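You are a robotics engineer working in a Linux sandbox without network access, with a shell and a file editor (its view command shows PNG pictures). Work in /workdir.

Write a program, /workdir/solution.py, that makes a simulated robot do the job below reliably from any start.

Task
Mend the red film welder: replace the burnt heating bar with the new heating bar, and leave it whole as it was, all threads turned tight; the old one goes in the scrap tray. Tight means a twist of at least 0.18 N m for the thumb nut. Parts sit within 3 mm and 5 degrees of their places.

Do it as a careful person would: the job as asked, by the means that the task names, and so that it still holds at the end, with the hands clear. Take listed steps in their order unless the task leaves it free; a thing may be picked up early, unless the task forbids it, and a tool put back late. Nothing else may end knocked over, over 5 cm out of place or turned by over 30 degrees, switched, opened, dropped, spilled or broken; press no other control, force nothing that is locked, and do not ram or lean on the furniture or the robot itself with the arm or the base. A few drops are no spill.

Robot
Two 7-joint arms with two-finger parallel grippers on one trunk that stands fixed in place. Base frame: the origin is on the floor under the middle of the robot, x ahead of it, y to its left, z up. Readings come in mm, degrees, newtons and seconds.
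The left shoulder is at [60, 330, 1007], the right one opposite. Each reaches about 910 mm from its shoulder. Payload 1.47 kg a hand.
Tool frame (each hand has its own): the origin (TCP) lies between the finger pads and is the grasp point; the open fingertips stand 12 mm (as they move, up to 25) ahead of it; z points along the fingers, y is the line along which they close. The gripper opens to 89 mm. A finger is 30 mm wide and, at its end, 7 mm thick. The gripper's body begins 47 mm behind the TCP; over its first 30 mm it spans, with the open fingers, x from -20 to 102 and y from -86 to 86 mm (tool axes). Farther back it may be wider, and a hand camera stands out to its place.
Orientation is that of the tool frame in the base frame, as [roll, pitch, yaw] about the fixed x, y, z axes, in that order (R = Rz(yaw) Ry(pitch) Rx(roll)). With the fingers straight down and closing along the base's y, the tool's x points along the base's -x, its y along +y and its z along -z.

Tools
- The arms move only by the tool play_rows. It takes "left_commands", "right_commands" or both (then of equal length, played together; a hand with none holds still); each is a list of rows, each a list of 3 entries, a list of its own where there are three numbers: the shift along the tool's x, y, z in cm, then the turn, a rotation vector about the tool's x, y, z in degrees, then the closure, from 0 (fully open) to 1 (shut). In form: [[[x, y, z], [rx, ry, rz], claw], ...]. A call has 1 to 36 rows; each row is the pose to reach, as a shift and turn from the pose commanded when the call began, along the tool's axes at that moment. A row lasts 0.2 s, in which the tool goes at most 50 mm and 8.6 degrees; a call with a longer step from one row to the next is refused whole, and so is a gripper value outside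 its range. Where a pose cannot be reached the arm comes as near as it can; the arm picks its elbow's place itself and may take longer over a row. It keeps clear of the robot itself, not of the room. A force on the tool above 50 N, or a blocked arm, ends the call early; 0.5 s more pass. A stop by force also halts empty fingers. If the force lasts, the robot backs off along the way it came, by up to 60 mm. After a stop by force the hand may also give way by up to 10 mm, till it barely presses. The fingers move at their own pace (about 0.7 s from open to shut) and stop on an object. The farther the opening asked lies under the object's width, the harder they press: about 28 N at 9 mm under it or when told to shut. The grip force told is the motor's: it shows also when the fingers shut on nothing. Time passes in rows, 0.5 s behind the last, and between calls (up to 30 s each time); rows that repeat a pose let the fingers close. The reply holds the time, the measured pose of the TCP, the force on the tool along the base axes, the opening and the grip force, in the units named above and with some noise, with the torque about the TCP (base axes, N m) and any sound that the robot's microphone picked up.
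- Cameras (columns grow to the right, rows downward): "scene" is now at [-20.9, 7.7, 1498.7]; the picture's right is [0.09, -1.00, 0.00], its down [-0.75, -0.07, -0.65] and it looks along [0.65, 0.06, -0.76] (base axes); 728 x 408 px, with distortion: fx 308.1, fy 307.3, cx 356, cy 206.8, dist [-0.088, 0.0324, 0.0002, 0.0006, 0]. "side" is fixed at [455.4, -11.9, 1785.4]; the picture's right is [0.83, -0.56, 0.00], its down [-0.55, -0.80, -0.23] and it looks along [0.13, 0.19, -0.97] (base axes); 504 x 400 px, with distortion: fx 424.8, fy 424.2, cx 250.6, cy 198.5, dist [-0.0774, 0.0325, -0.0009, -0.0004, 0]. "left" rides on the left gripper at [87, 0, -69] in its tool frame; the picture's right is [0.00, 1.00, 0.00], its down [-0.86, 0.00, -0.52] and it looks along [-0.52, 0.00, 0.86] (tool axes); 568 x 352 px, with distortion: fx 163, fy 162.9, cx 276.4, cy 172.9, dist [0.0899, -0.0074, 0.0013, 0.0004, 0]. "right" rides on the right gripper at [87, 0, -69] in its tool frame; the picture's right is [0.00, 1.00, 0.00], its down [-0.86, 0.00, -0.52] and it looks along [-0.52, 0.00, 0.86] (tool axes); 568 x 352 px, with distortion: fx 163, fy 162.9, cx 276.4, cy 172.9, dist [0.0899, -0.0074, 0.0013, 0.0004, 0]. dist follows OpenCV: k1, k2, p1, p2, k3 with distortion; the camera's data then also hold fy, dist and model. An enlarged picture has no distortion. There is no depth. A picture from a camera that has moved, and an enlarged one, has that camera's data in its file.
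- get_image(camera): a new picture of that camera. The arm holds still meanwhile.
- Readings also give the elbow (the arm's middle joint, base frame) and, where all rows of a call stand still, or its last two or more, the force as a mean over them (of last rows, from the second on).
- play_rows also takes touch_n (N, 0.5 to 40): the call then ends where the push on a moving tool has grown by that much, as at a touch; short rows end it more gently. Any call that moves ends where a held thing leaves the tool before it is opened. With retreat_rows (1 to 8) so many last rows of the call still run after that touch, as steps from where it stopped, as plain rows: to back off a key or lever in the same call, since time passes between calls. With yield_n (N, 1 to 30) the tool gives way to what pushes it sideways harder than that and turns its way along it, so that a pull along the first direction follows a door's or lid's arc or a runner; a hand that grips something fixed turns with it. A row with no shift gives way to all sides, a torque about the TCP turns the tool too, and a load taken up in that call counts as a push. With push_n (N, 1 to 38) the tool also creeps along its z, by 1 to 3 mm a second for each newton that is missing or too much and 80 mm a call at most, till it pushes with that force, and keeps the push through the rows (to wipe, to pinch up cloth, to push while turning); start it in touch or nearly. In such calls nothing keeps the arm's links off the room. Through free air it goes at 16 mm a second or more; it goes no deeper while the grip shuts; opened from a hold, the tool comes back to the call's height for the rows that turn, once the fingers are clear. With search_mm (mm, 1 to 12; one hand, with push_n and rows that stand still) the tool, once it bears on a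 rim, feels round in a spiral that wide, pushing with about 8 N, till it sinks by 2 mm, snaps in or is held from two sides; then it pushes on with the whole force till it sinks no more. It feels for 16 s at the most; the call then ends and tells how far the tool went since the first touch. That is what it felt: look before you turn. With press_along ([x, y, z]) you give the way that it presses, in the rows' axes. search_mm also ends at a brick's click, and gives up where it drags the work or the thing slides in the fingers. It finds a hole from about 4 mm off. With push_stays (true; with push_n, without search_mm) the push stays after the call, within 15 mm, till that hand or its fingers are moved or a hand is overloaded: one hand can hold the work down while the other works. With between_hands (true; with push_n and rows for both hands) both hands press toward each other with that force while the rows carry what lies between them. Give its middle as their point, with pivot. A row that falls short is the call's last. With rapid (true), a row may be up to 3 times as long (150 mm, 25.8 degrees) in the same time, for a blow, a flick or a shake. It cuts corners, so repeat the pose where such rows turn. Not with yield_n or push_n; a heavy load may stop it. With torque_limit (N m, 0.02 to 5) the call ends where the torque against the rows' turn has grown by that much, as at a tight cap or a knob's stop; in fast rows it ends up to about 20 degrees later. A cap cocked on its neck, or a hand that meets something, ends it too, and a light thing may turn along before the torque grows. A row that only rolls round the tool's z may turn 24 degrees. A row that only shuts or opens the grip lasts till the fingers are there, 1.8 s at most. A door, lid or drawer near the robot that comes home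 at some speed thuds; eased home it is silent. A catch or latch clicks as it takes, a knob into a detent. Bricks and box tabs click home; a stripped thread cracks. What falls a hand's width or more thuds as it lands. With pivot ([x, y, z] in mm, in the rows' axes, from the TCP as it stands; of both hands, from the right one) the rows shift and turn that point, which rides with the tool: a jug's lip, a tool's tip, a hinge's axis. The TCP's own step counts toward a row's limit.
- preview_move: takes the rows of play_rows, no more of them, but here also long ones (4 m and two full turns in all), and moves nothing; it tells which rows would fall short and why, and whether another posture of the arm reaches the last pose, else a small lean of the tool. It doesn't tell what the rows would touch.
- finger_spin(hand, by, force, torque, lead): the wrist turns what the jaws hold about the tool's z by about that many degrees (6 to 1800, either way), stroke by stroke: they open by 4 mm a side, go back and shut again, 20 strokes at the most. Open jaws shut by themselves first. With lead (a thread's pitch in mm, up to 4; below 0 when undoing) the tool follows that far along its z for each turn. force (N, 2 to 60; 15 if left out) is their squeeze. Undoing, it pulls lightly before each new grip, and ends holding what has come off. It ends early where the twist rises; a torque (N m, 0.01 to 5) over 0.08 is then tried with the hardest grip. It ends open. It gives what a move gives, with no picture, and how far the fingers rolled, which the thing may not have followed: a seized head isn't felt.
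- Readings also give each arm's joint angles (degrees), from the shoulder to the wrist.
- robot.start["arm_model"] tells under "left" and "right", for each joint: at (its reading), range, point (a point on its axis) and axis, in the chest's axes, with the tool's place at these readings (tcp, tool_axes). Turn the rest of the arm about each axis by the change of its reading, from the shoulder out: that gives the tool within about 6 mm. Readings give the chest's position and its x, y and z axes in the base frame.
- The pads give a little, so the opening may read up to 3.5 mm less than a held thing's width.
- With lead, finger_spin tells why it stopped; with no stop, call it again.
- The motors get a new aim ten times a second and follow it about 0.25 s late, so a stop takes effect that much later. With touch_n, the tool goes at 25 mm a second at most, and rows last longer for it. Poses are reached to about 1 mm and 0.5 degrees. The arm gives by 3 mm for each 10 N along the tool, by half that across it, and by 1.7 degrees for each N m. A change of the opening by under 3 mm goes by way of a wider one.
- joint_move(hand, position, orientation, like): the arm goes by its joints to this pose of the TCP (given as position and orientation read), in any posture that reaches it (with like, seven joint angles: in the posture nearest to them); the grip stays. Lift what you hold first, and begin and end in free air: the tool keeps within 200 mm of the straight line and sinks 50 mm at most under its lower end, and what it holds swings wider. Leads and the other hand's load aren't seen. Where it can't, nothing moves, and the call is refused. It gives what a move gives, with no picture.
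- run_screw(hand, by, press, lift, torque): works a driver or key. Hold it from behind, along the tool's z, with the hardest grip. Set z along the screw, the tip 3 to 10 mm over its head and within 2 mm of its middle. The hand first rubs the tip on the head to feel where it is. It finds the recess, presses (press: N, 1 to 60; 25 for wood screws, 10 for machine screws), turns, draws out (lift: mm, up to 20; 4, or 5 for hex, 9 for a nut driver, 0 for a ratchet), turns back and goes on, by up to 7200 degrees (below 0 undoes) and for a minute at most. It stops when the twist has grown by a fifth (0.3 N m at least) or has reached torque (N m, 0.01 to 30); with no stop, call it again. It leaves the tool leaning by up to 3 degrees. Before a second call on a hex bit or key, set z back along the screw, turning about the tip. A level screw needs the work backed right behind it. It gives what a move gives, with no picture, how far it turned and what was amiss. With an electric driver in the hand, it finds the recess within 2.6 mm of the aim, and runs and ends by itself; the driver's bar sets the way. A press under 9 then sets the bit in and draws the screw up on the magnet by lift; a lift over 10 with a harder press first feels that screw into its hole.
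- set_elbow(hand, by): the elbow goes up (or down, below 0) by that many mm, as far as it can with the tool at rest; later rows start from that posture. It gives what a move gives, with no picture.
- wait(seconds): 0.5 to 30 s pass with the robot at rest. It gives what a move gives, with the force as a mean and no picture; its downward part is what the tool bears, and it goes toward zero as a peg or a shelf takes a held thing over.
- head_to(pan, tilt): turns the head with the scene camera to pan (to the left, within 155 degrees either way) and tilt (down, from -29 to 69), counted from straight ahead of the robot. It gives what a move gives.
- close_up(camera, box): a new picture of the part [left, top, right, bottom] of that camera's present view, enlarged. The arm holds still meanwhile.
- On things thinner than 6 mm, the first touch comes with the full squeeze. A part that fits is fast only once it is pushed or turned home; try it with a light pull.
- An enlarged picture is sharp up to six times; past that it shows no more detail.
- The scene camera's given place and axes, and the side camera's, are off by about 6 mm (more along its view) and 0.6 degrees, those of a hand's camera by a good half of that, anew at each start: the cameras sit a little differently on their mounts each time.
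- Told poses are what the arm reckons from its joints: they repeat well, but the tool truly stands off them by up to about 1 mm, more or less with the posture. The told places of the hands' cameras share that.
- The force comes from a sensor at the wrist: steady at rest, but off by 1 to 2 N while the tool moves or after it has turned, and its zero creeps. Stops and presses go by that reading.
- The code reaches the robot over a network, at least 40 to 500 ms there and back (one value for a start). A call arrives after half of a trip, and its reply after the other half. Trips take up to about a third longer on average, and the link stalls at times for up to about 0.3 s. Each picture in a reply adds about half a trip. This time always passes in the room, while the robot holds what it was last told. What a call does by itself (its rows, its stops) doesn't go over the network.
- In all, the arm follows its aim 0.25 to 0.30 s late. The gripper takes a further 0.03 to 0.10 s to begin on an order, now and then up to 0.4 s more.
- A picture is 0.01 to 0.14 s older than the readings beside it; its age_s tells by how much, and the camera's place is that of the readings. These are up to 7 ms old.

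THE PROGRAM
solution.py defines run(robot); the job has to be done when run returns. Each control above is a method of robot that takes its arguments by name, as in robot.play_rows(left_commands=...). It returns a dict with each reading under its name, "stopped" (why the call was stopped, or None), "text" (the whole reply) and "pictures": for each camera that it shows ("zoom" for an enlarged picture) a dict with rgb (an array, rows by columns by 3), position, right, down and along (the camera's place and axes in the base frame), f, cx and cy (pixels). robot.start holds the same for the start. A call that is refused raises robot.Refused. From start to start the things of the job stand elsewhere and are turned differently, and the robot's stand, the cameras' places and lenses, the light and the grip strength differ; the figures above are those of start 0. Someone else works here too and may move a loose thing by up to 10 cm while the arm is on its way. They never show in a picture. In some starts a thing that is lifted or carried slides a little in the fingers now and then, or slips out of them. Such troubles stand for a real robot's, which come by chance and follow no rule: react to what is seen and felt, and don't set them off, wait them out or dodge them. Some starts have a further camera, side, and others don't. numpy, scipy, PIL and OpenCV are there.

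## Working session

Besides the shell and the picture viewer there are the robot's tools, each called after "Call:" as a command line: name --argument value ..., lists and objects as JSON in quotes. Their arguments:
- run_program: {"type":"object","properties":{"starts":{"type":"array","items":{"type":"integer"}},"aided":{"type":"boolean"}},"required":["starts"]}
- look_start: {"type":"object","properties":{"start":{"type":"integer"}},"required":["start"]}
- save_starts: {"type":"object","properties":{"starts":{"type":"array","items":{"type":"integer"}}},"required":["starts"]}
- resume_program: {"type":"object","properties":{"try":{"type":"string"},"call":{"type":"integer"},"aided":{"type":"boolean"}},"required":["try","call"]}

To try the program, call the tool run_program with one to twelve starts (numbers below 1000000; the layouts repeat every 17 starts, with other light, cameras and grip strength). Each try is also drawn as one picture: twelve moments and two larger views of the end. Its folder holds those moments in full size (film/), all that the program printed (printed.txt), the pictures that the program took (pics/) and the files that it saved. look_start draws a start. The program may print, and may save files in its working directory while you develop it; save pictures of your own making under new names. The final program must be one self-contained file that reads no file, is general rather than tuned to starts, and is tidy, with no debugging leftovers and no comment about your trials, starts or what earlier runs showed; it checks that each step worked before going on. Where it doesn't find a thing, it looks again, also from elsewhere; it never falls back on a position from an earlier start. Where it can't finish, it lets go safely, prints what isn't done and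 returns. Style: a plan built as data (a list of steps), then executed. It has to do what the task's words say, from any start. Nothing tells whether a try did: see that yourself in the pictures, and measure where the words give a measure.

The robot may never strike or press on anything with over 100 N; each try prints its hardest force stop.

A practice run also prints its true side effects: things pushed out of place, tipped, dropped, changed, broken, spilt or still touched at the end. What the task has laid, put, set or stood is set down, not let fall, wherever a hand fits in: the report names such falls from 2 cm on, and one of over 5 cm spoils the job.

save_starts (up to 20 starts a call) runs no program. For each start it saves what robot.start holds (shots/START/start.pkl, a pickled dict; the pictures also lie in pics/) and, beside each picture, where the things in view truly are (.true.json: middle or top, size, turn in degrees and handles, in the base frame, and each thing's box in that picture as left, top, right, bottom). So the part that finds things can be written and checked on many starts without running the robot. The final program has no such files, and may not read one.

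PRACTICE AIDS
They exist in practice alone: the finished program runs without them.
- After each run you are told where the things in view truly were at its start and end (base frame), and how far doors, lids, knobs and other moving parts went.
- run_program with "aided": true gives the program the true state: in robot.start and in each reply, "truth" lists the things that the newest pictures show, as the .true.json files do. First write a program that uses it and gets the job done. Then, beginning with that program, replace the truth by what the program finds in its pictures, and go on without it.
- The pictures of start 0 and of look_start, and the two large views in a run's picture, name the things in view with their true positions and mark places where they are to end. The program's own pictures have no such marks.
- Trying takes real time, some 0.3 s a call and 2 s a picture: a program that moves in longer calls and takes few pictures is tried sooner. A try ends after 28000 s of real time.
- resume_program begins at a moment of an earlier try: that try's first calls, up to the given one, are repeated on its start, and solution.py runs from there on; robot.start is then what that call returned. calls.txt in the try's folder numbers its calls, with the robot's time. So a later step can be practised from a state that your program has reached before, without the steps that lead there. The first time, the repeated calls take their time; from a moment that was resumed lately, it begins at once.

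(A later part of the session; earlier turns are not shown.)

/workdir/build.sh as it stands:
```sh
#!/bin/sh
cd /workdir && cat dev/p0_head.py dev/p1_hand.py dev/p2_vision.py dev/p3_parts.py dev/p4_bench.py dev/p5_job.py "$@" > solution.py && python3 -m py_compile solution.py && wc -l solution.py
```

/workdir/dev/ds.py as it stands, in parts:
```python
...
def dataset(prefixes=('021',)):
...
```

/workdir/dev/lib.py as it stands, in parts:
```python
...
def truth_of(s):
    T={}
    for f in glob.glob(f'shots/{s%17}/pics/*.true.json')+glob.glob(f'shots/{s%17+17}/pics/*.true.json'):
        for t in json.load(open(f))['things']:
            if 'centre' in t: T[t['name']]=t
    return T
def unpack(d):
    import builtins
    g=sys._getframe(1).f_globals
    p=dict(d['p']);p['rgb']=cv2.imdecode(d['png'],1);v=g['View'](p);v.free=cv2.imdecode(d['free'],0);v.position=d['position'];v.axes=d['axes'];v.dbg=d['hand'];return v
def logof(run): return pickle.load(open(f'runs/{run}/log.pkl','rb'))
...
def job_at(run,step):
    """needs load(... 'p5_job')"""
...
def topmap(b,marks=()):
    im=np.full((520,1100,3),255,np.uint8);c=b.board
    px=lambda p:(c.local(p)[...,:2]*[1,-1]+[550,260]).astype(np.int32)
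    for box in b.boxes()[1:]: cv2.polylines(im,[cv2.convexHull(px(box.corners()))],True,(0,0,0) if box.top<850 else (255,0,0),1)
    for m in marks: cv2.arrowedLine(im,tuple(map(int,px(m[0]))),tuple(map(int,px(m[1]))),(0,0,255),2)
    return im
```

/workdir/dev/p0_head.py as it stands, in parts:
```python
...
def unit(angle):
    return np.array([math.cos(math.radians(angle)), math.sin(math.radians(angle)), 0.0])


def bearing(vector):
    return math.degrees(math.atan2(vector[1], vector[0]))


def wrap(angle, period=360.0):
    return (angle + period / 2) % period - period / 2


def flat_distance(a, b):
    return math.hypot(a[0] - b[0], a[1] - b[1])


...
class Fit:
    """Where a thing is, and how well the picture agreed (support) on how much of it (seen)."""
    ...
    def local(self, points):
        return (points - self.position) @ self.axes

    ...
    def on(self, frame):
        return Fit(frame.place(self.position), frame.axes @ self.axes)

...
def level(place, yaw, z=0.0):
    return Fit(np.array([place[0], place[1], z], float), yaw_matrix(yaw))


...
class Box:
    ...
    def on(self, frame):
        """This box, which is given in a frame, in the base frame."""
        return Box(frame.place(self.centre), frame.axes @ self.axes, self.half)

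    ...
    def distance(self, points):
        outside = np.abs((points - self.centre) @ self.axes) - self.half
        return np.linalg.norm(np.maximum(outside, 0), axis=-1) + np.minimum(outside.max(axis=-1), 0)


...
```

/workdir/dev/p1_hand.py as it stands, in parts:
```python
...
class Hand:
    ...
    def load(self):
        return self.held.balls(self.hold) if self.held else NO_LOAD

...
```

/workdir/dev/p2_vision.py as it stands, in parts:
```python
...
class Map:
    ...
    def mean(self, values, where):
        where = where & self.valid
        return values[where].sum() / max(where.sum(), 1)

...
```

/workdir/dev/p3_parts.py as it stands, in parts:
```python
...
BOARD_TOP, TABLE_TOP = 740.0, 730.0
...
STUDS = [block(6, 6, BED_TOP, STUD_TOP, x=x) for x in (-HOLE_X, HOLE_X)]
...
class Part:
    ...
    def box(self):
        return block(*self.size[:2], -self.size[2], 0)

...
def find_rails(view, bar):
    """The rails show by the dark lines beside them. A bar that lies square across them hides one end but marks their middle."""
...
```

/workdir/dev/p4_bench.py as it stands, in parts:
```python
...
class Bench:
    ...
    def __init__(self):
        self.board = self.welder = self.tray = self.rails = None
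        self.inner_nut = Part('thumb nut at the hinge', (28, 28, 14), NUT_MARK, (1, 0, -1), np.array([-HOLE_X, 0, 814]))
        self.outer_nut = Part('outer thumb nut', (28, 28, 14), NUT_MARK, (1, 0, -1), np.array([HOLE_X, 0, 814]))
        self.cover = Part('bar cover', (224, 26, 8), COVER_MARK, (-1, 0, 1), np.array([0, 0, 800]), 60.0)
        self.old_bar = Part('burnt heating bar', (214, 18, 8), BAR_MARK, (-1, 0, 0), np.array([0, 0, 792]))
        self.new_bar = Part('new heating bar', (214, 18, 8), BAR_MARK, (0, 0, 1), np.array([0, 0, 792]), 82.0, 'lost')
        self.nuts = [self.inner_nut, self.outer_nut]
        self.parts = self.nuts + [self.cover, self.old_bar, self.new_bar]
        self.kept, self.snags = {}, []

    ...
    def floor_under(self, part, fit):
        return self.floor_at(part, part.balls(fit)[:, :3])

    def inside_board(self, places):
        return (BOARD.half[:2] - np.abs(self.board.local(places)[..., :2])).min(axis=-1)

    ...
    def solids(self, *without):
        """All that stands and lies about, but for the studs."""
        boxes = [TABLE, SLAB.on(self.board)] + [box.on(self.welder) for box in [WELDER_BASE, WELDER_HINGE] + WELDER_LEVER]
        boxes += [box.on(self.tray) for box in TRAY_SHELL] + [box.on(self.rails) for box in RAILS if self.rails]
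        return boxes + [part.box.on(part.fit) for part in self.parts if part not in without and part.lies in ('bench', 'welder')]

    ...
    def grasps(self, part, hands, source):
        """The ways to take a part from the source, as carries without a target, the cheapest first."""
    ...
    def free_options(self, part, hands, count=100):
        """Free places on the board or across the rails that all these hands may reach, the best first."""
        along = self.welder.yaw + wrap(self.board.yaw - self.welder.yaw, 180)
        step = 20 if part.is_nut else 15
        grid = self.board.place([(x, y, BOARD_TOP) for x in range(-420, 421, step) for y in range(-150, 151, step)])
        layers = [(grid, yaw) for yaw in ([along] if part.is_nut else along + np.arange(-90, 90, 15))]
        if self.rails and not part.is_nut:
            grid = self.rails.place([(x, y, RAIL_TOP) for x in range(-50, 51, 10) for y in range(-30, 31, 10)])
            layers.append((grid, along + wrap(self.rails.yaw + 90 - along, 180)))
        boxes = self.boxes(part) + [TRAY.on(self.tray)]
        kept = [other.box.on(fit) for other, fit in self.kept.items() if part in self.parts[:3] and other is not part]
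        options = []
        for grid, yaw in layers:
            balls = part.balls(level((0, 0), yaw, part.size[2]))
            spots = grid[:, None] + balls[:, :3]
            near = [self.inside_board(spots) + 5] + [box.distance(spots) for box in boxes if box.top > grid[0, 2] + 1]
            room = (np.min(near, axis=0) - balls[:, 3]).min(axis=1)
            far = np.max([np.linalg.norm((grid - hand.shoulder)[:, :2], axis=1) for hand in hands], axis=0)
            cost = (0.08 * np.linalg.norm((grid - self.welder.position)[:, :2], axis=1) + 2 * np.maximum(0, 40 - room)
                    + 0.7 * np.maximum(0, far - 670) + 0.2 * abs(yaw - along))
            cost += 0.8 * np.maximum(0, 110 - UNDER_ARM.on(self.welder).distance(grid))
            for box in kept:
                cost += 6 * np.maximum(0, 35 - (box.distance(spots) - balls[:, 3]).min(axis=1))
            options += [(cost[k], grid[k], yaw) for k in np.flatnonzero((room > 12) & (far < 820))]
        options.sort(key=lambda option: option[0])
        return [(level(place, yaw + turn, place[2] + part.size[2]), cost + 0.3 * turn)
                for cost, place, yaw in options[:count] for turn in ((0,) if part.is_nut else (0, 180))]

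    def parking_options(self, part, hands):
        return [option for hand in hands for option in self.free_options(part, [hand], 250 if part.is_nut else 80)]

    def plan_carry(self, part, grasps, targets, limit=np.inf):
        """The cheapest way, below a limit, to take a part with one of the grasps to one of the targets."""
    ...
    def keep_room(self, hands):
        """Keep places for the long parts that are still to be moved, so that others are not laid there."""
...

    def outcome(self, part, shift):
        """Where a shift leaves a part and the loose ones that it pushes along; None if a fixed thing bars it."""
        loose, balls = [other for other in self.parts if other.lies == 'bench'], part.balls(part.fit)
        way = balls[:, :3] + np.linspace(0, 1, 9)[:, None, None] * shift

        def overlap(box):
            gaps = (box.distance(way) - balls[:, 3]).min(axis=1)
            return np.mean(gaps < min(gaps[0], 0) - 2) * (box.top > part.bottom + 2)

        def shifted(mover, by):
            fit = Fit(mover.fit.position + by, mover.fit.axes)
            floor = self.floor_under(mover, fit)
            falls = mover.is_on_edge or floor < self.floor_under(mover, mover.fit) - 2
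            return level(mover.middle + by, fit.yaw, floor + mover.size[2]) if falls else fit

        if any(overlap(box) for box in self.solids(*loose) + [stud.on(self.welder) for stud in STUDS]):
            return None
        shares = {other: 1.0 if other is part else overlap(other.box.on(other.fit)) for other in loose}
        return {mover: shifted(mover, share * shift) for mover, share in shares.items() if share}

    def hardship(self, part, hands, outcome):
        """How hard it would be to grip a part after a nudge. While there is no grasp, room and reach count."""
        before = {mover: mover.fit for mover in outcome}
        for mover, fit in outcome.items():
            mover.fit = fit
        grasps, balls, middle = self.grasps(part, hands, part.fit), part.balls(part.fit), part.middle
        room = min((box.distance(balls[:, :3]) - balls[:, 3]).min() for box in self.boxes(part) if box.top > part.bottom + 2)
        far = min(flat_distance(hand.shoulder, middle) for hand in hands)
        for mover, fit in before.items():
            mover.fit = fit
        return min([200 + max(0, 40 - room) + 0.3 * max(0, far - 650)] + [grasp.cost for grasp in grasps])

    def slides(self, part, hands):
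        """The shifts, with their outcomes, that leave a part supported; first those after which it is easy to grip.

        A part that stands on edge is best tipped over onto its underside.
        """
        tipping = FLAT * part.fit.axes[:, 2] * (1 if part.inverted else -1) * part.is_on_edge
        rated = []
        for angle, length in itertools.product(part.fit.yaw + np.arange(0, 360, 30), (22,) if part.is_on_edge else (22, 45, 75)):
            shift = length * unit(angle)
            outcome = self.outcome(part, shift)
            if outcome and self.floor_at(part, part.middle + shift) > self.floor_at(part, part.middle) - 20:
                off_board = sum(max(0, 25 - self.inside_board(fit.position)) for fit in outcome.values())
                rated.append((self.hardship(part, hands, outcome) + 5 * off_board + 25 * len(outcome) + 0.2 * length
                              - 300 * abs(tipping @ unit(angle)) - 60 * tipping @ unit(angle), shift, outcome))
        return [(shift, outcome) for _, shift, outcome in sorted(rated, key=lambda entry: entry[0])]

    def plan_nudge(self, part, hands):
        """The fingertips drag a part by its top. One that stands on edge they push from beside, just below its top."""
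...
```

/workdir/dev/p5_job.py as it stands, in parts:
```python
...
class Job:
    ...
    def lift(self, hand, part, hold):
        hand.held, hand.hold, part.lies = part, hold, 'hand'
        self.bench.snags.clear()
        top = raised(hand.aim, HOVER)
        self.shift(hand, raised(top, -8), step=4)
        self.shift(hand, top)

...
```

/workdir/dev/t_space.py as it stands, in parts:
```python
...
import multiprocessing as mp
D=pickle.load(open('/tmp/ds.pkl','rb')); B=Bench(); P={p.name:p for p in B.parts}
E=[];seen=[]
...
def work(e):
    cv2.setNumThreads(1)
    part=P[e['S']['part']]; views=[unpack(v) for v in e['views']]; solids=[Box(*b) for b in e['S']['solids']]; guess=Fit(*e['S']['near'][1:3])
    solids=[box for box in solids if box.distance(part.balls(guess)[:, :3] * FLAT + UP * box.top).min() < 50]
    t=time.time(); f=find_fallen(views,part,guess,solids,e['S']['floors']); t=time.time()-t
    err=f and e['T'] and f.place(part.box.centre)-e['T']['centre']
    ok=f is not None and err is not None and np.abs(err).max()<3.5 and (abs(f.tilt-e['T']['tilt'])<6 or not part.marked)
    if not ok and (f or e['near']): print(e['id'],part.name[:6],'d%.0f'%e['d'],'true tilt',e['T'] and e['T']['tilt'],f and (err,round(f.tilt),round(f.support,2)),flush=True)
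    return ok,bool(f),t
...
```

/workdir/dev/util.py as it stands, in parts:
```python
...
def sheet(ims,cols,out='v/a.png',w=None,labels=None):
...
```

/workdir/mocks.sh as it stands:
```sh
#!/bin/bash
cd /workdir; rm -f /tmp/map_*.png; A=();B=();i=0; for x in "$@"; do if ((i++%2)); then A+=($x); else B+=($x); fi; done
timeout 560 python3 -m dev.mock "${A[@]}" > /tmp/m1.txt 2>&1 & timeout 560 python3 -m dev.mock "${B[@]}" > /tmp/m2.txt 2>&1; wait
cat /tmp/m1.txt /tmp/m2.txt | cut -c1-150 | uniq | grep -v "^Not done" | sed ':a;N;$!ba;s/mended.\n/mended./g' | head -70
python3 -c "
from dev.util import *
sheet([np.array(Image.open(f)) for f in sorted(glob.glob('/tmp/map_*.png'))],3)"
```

View /workdir/v/a.png

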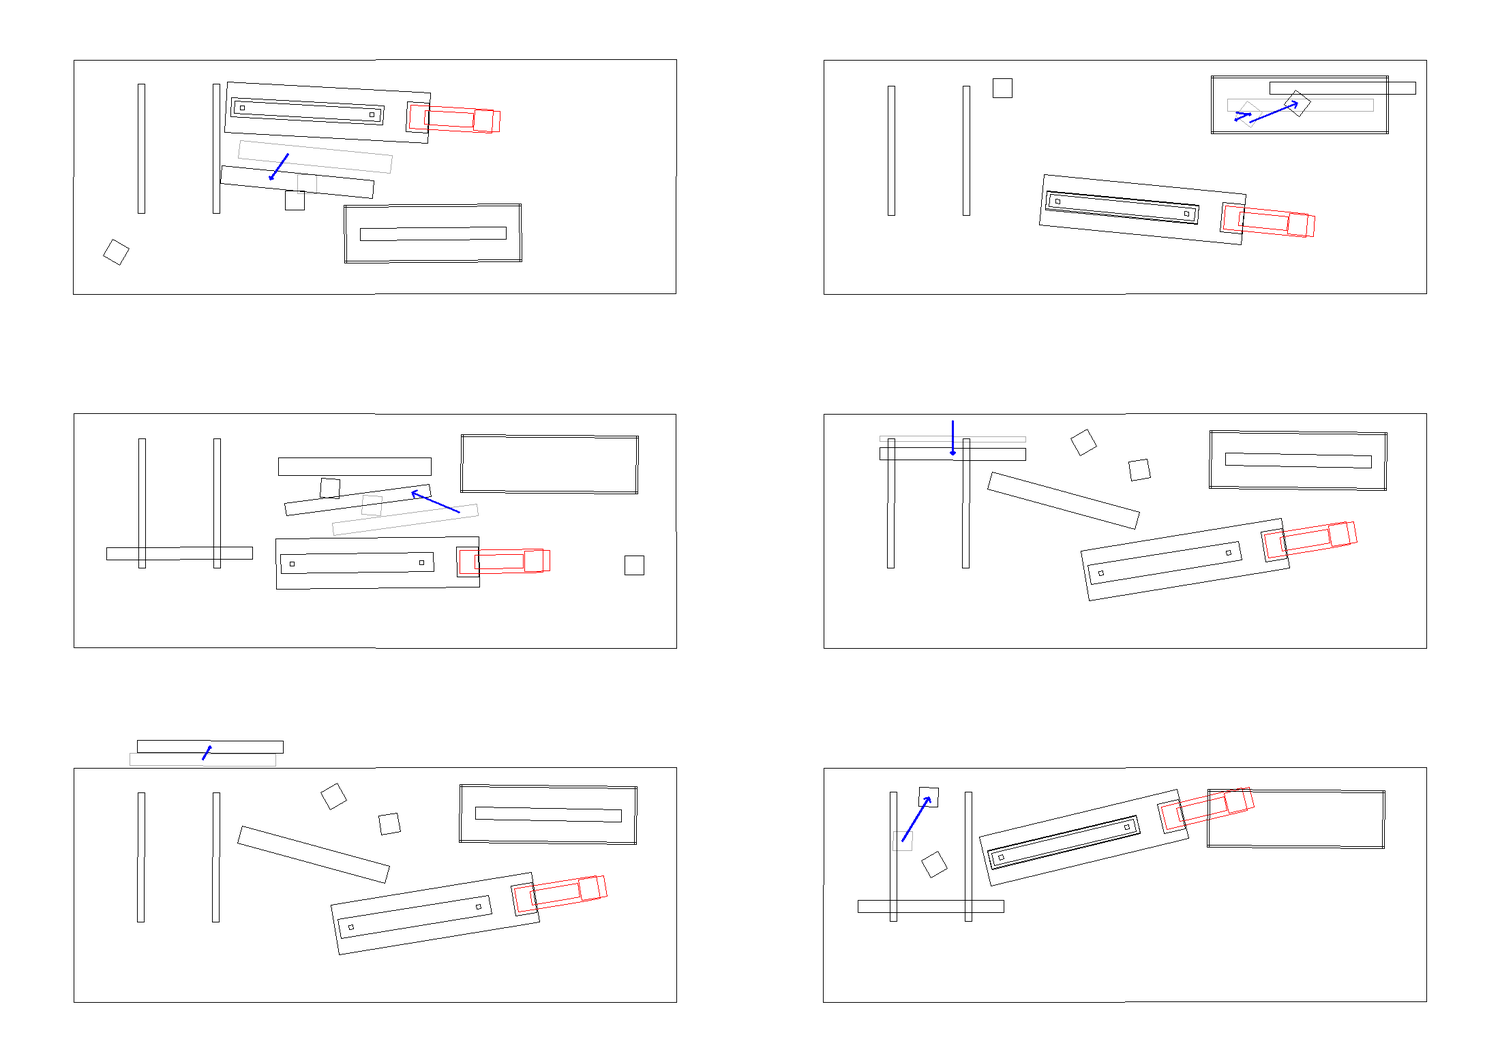

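```bash
cd /workdir; ./py <<'E'
from dev.ed import *
cut(B,'''    def outcome(self, part, shift):''','''    def hardship(''','''    def outcome(self, part, shift):
        """Where a shift leaves a part and the loose ones that it pushes along; None if a fixed thing bars it."""
        loose = [other for other in self.parts if other.lies == 'bench']
        fixed = self.solids(*loose) + [stud.on(self.welder) for stud in STUDS]

        def overlap(mover, by, box):
            """The share of its way that a part would spend in a box."""
            balls = mover.balls(mover.fit)
            gaps = (box.distance(balls[:, :3] + np.linspace(0, 1, 12)[:, None, None] * by) - balls[:, 3]).min(axis=1)
            return np.mean(gaps < min(gaps[0], 0) - 2) * (box.top > mover.bottom + 2)

        def shifted(mover, by):
            fit = Fit(mover.fit.position + by, mover.fit.axes)
            floor = self.floor_under(mover, fit)
            falls = mover.is_on_edge or floor < self.floor_under(mover, mover.fit) - 2
            return level(mover.middle + by, fit.yaw, floor + mover.size[2]) if falls else fit

        shares = {other: 1.0 if other is part else overlap(part, shift, other.box.on(other.fit)) for other in loose}
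        shifts = {mover: min(share + 0.15, 1) * shift for mover, share in shares.items() if share}
        if any(overlap(mover, by, box) for mover, by in shifts.items() for box in fixed):
            return None
        return {mover: shifted(mover, by) for mover, by in shifts.items()}

''')
cut(B,'''                off_board = sum(''','''        return [(shift, outcome) for _, shift''','''                off_board = sum(max(0, 25 - self.inside_board(fit.position)) for fit in outcome.values())
                in_vain = sum(flat_distance(place, part.middle) < 10 and abs(wrap(bearing(by) - angle)) < 50
                              for place, by in self.nudges)
                rated.append((self.hardship(part, hands, outcome) + 5 * off_board + 200 * in_vain + 25 * len(outcome)
                              + 0.2 * length - 300 * abs(tipping @ unit(angle)) - 60 * tipping @ unit(angle), shift, outcome))
''')
sub(B,"self.kept, self.snags = {}, []","self.kept, self.snags, self.nudges = {}, [], []")
sub(J,'''        self.bench.snags.clear()
        for mover, fit in plan''','''        self.bench.snags.clear()
        self.bench.nudges.append((part.middle, plan.shift))
        for mover, fit in plan''')
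sub(J,'''        hand.held, hand.hold, part.lies = part, hold, 'hand'
        self.bench.snags.clear()
''','''        hand.held, hand.hold, part.lies = part, hold, 'hand'
        self.bench.snags, self.bench.nudges = [], []
''')
E
python3 -m dev.t_nudge; cat dev/ds.py | head -30
```

```text
028_start43 cover right [  9. -44.   0.] ['outer thumb nut', 'bar cover'] 3s
028_start43 cover grasp 42 right
028_start47 inner_nut left [  8. -21.   0.] ['thumb nut at the hinge'] 4s
028_start47 inner_nut left [-17.  14.   0.] ['thumb nut at the hinge', 'burnt heating bar'] 3s
028_start47 inner_nut grasp 76 left
028_start49 old_bar left [-26. -70.   0.] ['thumb nut at the hinge', 'burnt heating bar'] 3s
028_start49 old_bar grasp 33 left
028_start37 new_bar left [48.  1.  0.] ['new heating bar'] 1s
028_start37 new_bar grasp 11 left
028_start37 new_bar left [-19.  11.   0.] ['new heating bar'] 2s
028_start37 new_bar grasp 41 left
028_start38 inner_nut right [-65.  37.   0.] ['thumb nut at the hinge'] 5s
028_start38 inner_nut grasp 2 right
import pickle, glob, numpy as np
def dataset(prefixes=('021',)):
    out=[]
    for pre in prefixes:
        for f in sorted(glob.glob(f'runs/{pre}_*/log.pkl')):
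            run=f.split('/')[1]
            for k,(n,t,a,r) in enumerate(pickle.load(open(f,'rb'))):
                if n=='search_pose' and a[1]:
                    S=a[1]; T=S['truth']; near=S['near'][1]
                    d=np.hypot(*(np.array(T['centre'])-near)[:2]) if T else 999
                    out.append(dict(id=f"{run.replace('_start','s')}#{k}",views=a[0],S=S,T=T,d=d,fit=r))
    return out
```

```bash
cd /workdir; export OMP_NUM_THREADS=1; ./py <<'E'
from dev.ed import *
from dev.ds import *
D=dataset(('028','024','023'));pickle.dump(D,open('/tmp/ds.pkl','wb'));print(len(D))
sub('dev/t_space.py',"not part.marked","'burnt' in part.name")
E
time timeout 570 python3 -m dev.t_space 2 2>&1 | cut -c1-140 | tail -30
```

```text
363
139
028s36#78 burnt  d40 true tilt 180 None
028s36#120 new he d5 true tilt 0 (array([2.19, 1.98, 4.81]), 1, 0.89)
028s47#70 thumb  d3 true tilt 180 (array([ 0.49,  1.07, -3.6 ]), 2, 0.85)
028s50#51 new he d15 true tilt 4 None
right 70 found 72 time 7.4900553346537855
real	8m46.638s
user	14m6.151s
sys	2m47.472s
```

```bash
cd /workdir; export OMP_NUM_THREADS=1; ./build.sh dev/p9_debug.py; ./mocks.sh 2 10 9 12 4 14 0 1 3 5 6 7 8 11 13 15 16
```

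```text
2625 solution.py
===== 10 The welder is mended.   t=1019 cpu 63 relays 2 cal 2 [('l', 0, 225), ('l', 32, 110)]
===== 12 The welder is mended.   t=700 cpu 51 relays 0 cal 2 [('l', 0, 215), ('r', 0, 270)]
===== 14 The welder is mended.   t=734 cpu 54 relays 0 cal 2 [('l', 0, 215), ('r', 0, 270)]
===== 1 The welder is mended.   t=735 cpu 61 relays 0 cal 2 [('l', 0, 210), ('r', 0, 270)]
===== 5 The welder is mended.   t=710 cpu 36 relays 0 cal 2 [('l', 0, 185), ('l', 0, 270)]
===== 7 The welder is mended.   t=907 cpu 49 relays 0 cal 2 [('l', 0, 205), ('l', 20, 130)]
===== 11 The welder is mended.   t=867 cpu 65 relays 0 cal 2 [('l', 0, 200), ('l', 20, 140)]
===== 15 The welder is mended.   t=885 cpu 45 relays 0 cal 1 [('l', 0, 205), ('l', 8, 130)]
===== 2 The welder is mended.   t=883 cpu 62 relays 0 cal 1 [('l', 0, 215), ('l', 26, 110)]
===== 9 The welder is mended.   t=714 cpu 46 relays 0 cal 1 [('r', 0, 145), ('r', 0, 270)]
===== 4 take off the bar cover: the bar cover is out of reach
take off the bar cover: the bar cover is out of reach
   t=261 cpu 46 relays 0 cal 1 [('r', 0, 270), ('r', 0, 185)]
===== 0 The welder is mended.   t=698 cpu 61 relays 0 cal 2 [('l', 0, 215), ('l', 0, 270)]
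===== 3 The welder is mended.   t=926 cpu 34 relays 2 cal 2 [('l', 0, 210), ('l', 20, 140)]
===== 6 The welder is mended.   t=709 cpu 35 relays 0 cal 2 [('l', 0, 185), ('l', 0, 270)]
===== 8 The welder is mended.   t=723 cpu 50 relays 2 cal 2 [('l', 0, 195), ('l', 0, 270)]
===== 13 The welder is mended.   t=694 cpu 57 relays 0 cal 1 [('l', 0, 190), ('l', 0, 270)]
===== 16 The welder is mended.   t=900 cpu 32 relays 0 cal 2 [('l', 0, 205), ('l', 20, 140)]
```

```bash
cd /workdir; export OMP_NUM_THREADS=1; sed -n 1,30p dev/mock.py | cut -c1-220; sed -n 88,125p dev/mock.py | cut -c1-200; ./mocks.sh 4 21 38 >/dev/null; cat /tmp/m1.txt /tmp/m2.txt | cut -c1-120 | uniq
```

```text
"""Logic test without physics or pictures. usage: mock.py layout[:seed] ..."""
from dev.lib import *
load('p0_head','p1_hand','p2_vision','p3_parts','p4_bench','p5_job')
BOARDS={2:([690,135],-92),3:([690,90],-89),4:([770,-75],-89),11:([697,140],-89),16:([695,30],-90)}
TRAYS={2:([590,400],-92),9:([706,-370],-133),11:([625,190],-89)}
SET=[]
class World:
    def __init__(s,n,seed):
        T=truth_of(n);L=lambda k:level(T[k]['centre'],T[k]['yaw'])
        s.board=L('welder repair board') if 'welder repair board' in T else level(*BOARDS[n])
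        s.tray=L('scrap tray') if 'scrap tray' in T else level(*TRAYS[n])
        s.welder=L('bar cover');nb=L('new heating bar')
        if seed:
            r=np.random.default_rng(seed);G=level(s.board.position+r.uniform(-1,1,3)*[30,90,0],s.board.yaw+r.uniform(-8,8));B=s.board
            s.tray,s.welder,nb,s.board=[f.within(B).on(G) for f in (s.tray,s.welder,nb,B)]
        s.rails=level(nb.position-73*unit(nb.yaw+90),nb.yaw+90)
        b=Bench();s.parts={p.name:Fit(s.welder.place(p.seat),s.welder.axes) for p in b.parts};s.size={p.name:p.size for p in b.parts}
        s.parts[b.new_bar.name]=level(nb.position,nb.yaw,758);s.thread={b.inner_nut.name:0.0,b.outer_nut.name:0.0}
        SET.append((b.new_bar.name,s.parts[b.new_bar.name]));s.start=pickle.load(open(f'shots/{n}/start.pkl','rb'));s.t=0;s.Refused=Exception
        s.pose={h:np.array([*s.start[h+'_position'],-180*d,0,0.]) for h,d in (('left',1),('right',-1))};s.gap={'left':88.8,'right':88.8};s.held={}
        s.eye={h:Fit(np.array(s.start['pictures'][h]['position']),View(s.start['pictures'][h]).axes).within(frame_of(s.pose[h])) for h in s.pose}
    def reply(s,stopped=None):
        r={'stopped':stopped,'t':round(s.t,1),'text':'','head pan, tilt':[0,45]}
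        for h,d in (('left',1),('right',-1)):
            p=s.pose[h];r.update({h+'_position':p[:3].round(2).tolist(),h+'_orientation':Rotation.from_matrix(axes_of(p)).as_euler('xyz',degrees=True).round(2).tolist(),h+'_contact_force':[0,0,0],h+'_ft_torque':[0,0,0.35
              h+'_joint angles':[0.]*6+[d*(p[3]-bearing(p[:3]-[60,330*d,0]))]})
        return r
    def pic(s,c):
        p=dict(s.start['pictures'][c]);s.t+=0.4
        if c in s.pose: e=s.eye[c].on(frame_of(s.pose[c]));p.update(position=e.position,right=e.axes[:,0],down=e.axes[:,1],along=e.axes[:,2])
for a in sys.argv[1:]:
    n,_,seed=a.partition(':');W=World(int(n),int(seed or 0));TEXT.clear();LOG.clear();t0=time.time();print('=====',a,end=' ')
    try: _run(Spy(W))
    except Exception: print(traceback.format_exc()[-1200:])
    open(f'/tmp/mock{n}.txt','w').write('\n'.join(TEXT))
    S=[l.split('-> [')[1].split(',')[:4] for l in TEXT if '< plan_strokes' in l]
    print('   t=%.0f cpu %.0f'%(W.t,time.time()-t0),'relays',sum('RELAY' in l for l in TEXT),'cal',sum('> calibrate' in l for l in TEXT),[(x[0][0],int(x[1]),round(float(x[3][:-1].split(']')[0])-float(
    im=np.full((330,560,3),255,np.uint8);P=lambda p:np.round(np.stack([280-p[...,1]*0.4,390-p[...,0]*0.4],-1)).astype(np.int32)
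    def dr(box,col): cv2.polylines(im,[cv2.convexHull(P(box.corners()))],True,col,1)
    dr(BOARD.on(W.board),(150,100,0));dr(TRAY.on(W.tray),(200,200,0))
    for b in (WELDER_BASE,WELDER_ARM): dr(b.on(W.welder),(255,0,0))
    for b in RAILS: dr(b.on(W.rails),(100,50,0))
    for y in (330,-330): cv2.circle(im,tuple(map(int,P(np.array([60,y])))),int(715*0.4),(0,160,0),1)
    for name,f in SET: dr(block(*W.size[name][:2],-1,0).on(f),(0,0,255) if 'cover' in name or 'nut' in name else (0,0,0) if 'burnt' in name else (255,0,255))
    SET.clear();cv2.putText(im,a,(5,20),0,0.6,(0,0,0));cv2.imwrite(f'/tmp/map_{a}.png',im[...,::-1])
Traceback (most recent call last):
  File "/workdir/dev/mock.py", line 89, in <module>
    n,_,seed=a.partition(':');W=World(int(n),int(seed or 0));TEXT.clear();LOG.clear();t0=time.time();print('=====',a,end
                                ~~~~~^^^^^^^^^^^^^^^^^^^^^^^
  File "/workdir/dev/mock.py", line 10, in __init__
    s.board=L('welder repair board') if 'welder repair board' in T else level(*BOARDS[n])
                                                                               ~~~~~~^^^
KeyError: 21
Traceback (most recent call last):
  File "/workdir/dev/mock.py", line 89, in <module>
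    n,_,seed=a.partition(':');W=World(int(n),int(seed or 0));TEXT.clear();LOG.clear();t0=time.time();print('=====',a,end
                                ~~~~~^^^^^^^^^^^^^^^^^^^^^^^
  File "/workdir/dev/mock.py", line 10, in __init__
    s.board=L('welder repair board') if 'welder repair board' in T else level(*BOARDS[n])
                                                                               ~~~~~~^^^
KeyError: 38
===== 4 take off the bar cover: the bar cover is out of reach
take off the bar cover: the bar cover is out of reach
Not done: take off the bar cover; put the burnt heating bar in the scrap tray; fit the new heating bar; fit the bar cove
   t=261 cpu 41 relays 0 cal 1 [('r', 0, 270), ('r', 0, 185)]
```

View /workdir/v/a.png

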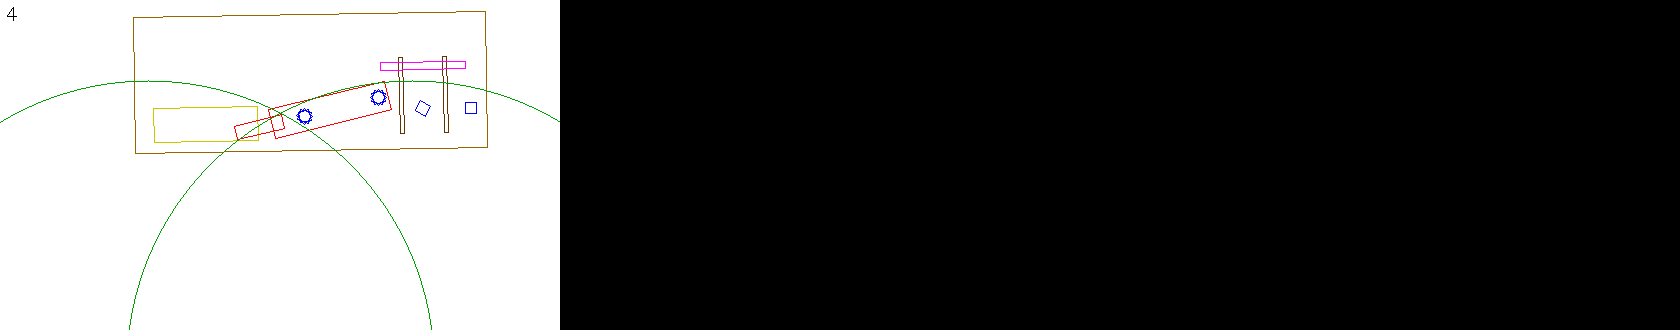

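```bash
cd /workdir; for r in 017_start4 021_start21 028_start38; do grep "> release" runs/$r/trace.txt | sed 's/  */ /g' | cut -c1-70 | head -4; echo; done; ./py <<'E'
from dev.lib import *
load('p0_head','p2_vision','p1_hand','p3_parts','p4_bench','p5_job')
run='028_start38';j=job_at(run,2);b=j.bench;b.snags=[];b.nudges=[]
print('kept before',{p.name:(f.position.round(),round(f.yaw)) for p,f in b.kept.items()})
L=logof(run);e=[e for e in L if e[0]=='find_rails'][0];r=find_rails(unpack(e[2][0]),Fit(e[2][1][1],e[2][1][2]))
b.rails=Fit(r.position+b.rails.position-e[3][1],r.axes)
b.keep_room(j.hands);print('kept',{p.name:(f.position.round(),round(f.yaw)) for p,f in b.kept.items()})
o=b.free_options(b.cover,[j.hands[1]],80);print(len(o),[(f.position.round().tolist(),round(f.yaw),round(c)) for f,c in o[:20:2]])
b.kept={}
im=topmap(b)
for f,c in o: cv2.circle(im,tuple((b.board.local(f.position)[:2]*[1,-1]+[550,260]).astype(int).tolist()),2,(0,150,0),-1)
sheet([im],1,w=900)
E
```

```text
 156.8 > release [right, Fit([ 742.62 -338.71 754. ] y-89.9 t0.0 s0.00
 282.7 > release [right, Fit([ 741.61 -459.03 754. ] y30.0 t0.0 s0.00/

 289.9 > release [right, Fit([ 752.98 -468.16 754. ] y-28.1 t0.0 s0.00

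 150.5 > release [right, Fit([ 745.02 -343.28 754. ] y-59.4 t0.0 s0.00

kept before {'bar cover': (array([ 676., -375.,  758.]), -87)}
kept {}
160 [([787.0, -78.0, 748.0], -74, 82), ([787.0, -93.0, 748.0], -74, 85), ([802.0, -93.0, 748.0], -74, 88), ([787.0, -63.0, 748.0], -74, 90), ([802.0, -78.0, 748.0], -74, 92), ([802.0, -63.0, 748.0], -74, 96), ([801.0, -48.0, 748.0], -89, 97), ([817.0, -93.0, 748.0], -74, 99), ([802.0, -63.0, 748.0], -89, 99), ([817.0, -78.0, 748.0], -89, 100)]
```

View /workdir/v/a.png

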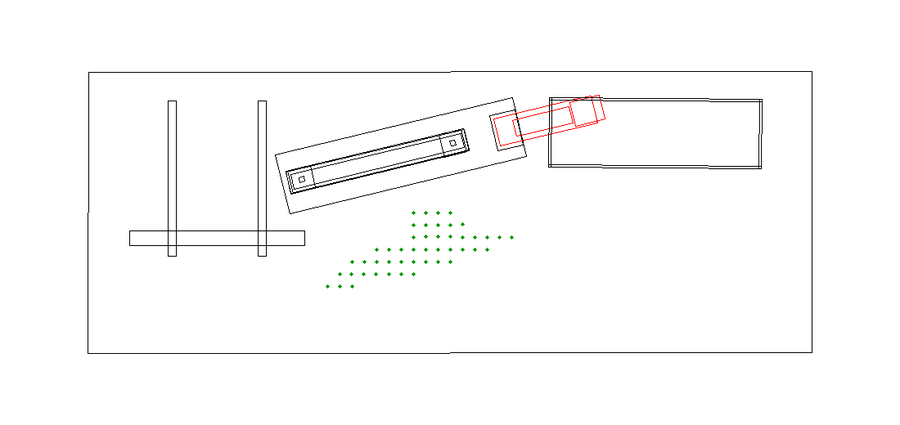

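```bash
cd /workdir; ./py <<'E'
from dev.ed import *
sub(B,"for x in range(-50, 51, 10) for y in range(-30, 31, 10)])","for x in range(-70, 71, 10) for y in range(-40, 41, 10)])")
sub(B,'''            for box in kept:
''','''            if grid[0, 2] > BOARD_TOP:
                cost += np.maximum(0, np.abs(self.rails.local(grid)[:, :2]) - [50, 20]) @ [1.5, 2.0]
            for box in kept:
''')
from dev.lib import *
load('p0_head','p2_vision','p1_hand','p3_parts','p4_bench','p5_job')
for run in ('028_start38','021_start21','017_start4'):
  j=job_at(run,2);b=j.bench;b.snags=[];b.nudges=[]
  L=logof(run);e=[e for e in L if e[0]=='find_rails'][0];r=find_rails(unpack(e[2][0]),Fit(e[2][1][1],e[2][1][2]))
  r=Fit(r.position+b.rails.position-e[3][1],r.axes);print(run,r.position.round(),round(r.yaw),b.new_bar.fit.position.round(),b.board.position.round())
  for d in ((0,0),(10,10),(-10,10),(10,-10)):
    b.rails=Fit(r.position+[*d,0],r.axes);b.kept={}
    o=b.parking_options(b.cover,j.hands);c=b.plan_carry(b.cover,b.grasps(b.cover,j.hands,b.cover.fit),o)
    print('  ',d,sum(f.position[2]>750 for f,_ in o),round(c.cost) if c.hand else None,c.hand and b.rails.local(c.target.position).round()[:2])
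T=truth_of(4);print(T['new heating bar']['centre'],T['new heating bar']['yaw'])
E
```

```text
028_start38 [ 733. -348.    0.] -179 [ 807. -347.  758.] [772. -63.   0.]
   (0, 0) 16 86 [70. 20.]
   (10, 10) 2 125 [70. 30.]
   (-10, 10) 28 71 [70. 20.]
   (10, -10) 4 101 [70. 20.]
021_start21 [ 740. -355.    0.] 2 [ 813. -353.  758.] [770. -67.   0.]
   (0, 0) 12 91 [-70. -20.]
   (10, 10) 0 None None
   (-10, 10) 26 76 [-70. -20.]
   (10, -10) 2 105 [-70. -20.]
017_start4 [ 733. -353.    0.] 0 [ 810. -354.  758.] [772. -59.   0.]
   (0, 0) 12 91 [-60. -20.]
   (10, 10) 0 None None
   (-10, 10) 26 76 [-60. -20.]
   (10, -10) 2 106 [-70. -10.]
[812.0, -356.0, 754.0] -89.0
```

```bash
cd /workdir && ls dev && wc -l dev/p*.py && cat build.sh mocks.sh
```

```text
base.py
ds.py
e1.py
ed.py
fk.py
h_drops.py
h_flip.py
lib.py
mock.py
mont.py
old_p3.py
p0_head.py
p1_hand.py
p2_vision.py
p3_parts.py
p4_bench.py
p5_job.py
p9_debug.py
t_bar.py
t_cls.py
t_cls2.py
t_false.py
t_false2.py
t_geo.py
t_lum.py
t_nudge.py
t_nut.py
t_score.py
t_space.py
t_survey.py
util.py
   165 dev/p0_head.py
   288 dev/p1_hand.py
   539 dev/p2_vision.py
   272 dev/p3_parts.py
   390 dev/p4_bench.py
   795 dev/p5_job.py
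   178 dev/p9_debug.py
  2627 total
#!/bin/sh
cd /workdir && cat dev/p0_head.py dev/p1_hand.py dev/p2_vision.py dev/p3_parts.py dev/p4_bench.py dev/p5_job.py "$@" > solution.py && python3 -m py_compile solution.py && wc -l solution.py
#!/bin/bash
cd /workdir; rm -f /tmp/map_*.png; A=();B=();i=0; for x in "$@"; do if ((i++%2)); then A+=($x); else B+=($x); fi; done
timeout 560 python3 -m dev.mock "${A[@]}" > /tmp/m1.txt 2>&1 & timeout 560 python3 -m dev.mock "${B[@]}" > /tmp/m2.txt 2>&1; wait
cat /tmp/m1.txt /tmp/m2.txt | cut -c1-150 | uniq | grep -v "^Not done" | sed ':a;N;$!ba;s/mended.\n/mended./g' | head -70
python3 -c "
from dev.util import *
sheet([np.array(Image.open(f)) for f in sorted(glob.glob('/tmp/map_*.png'))],3)"
```

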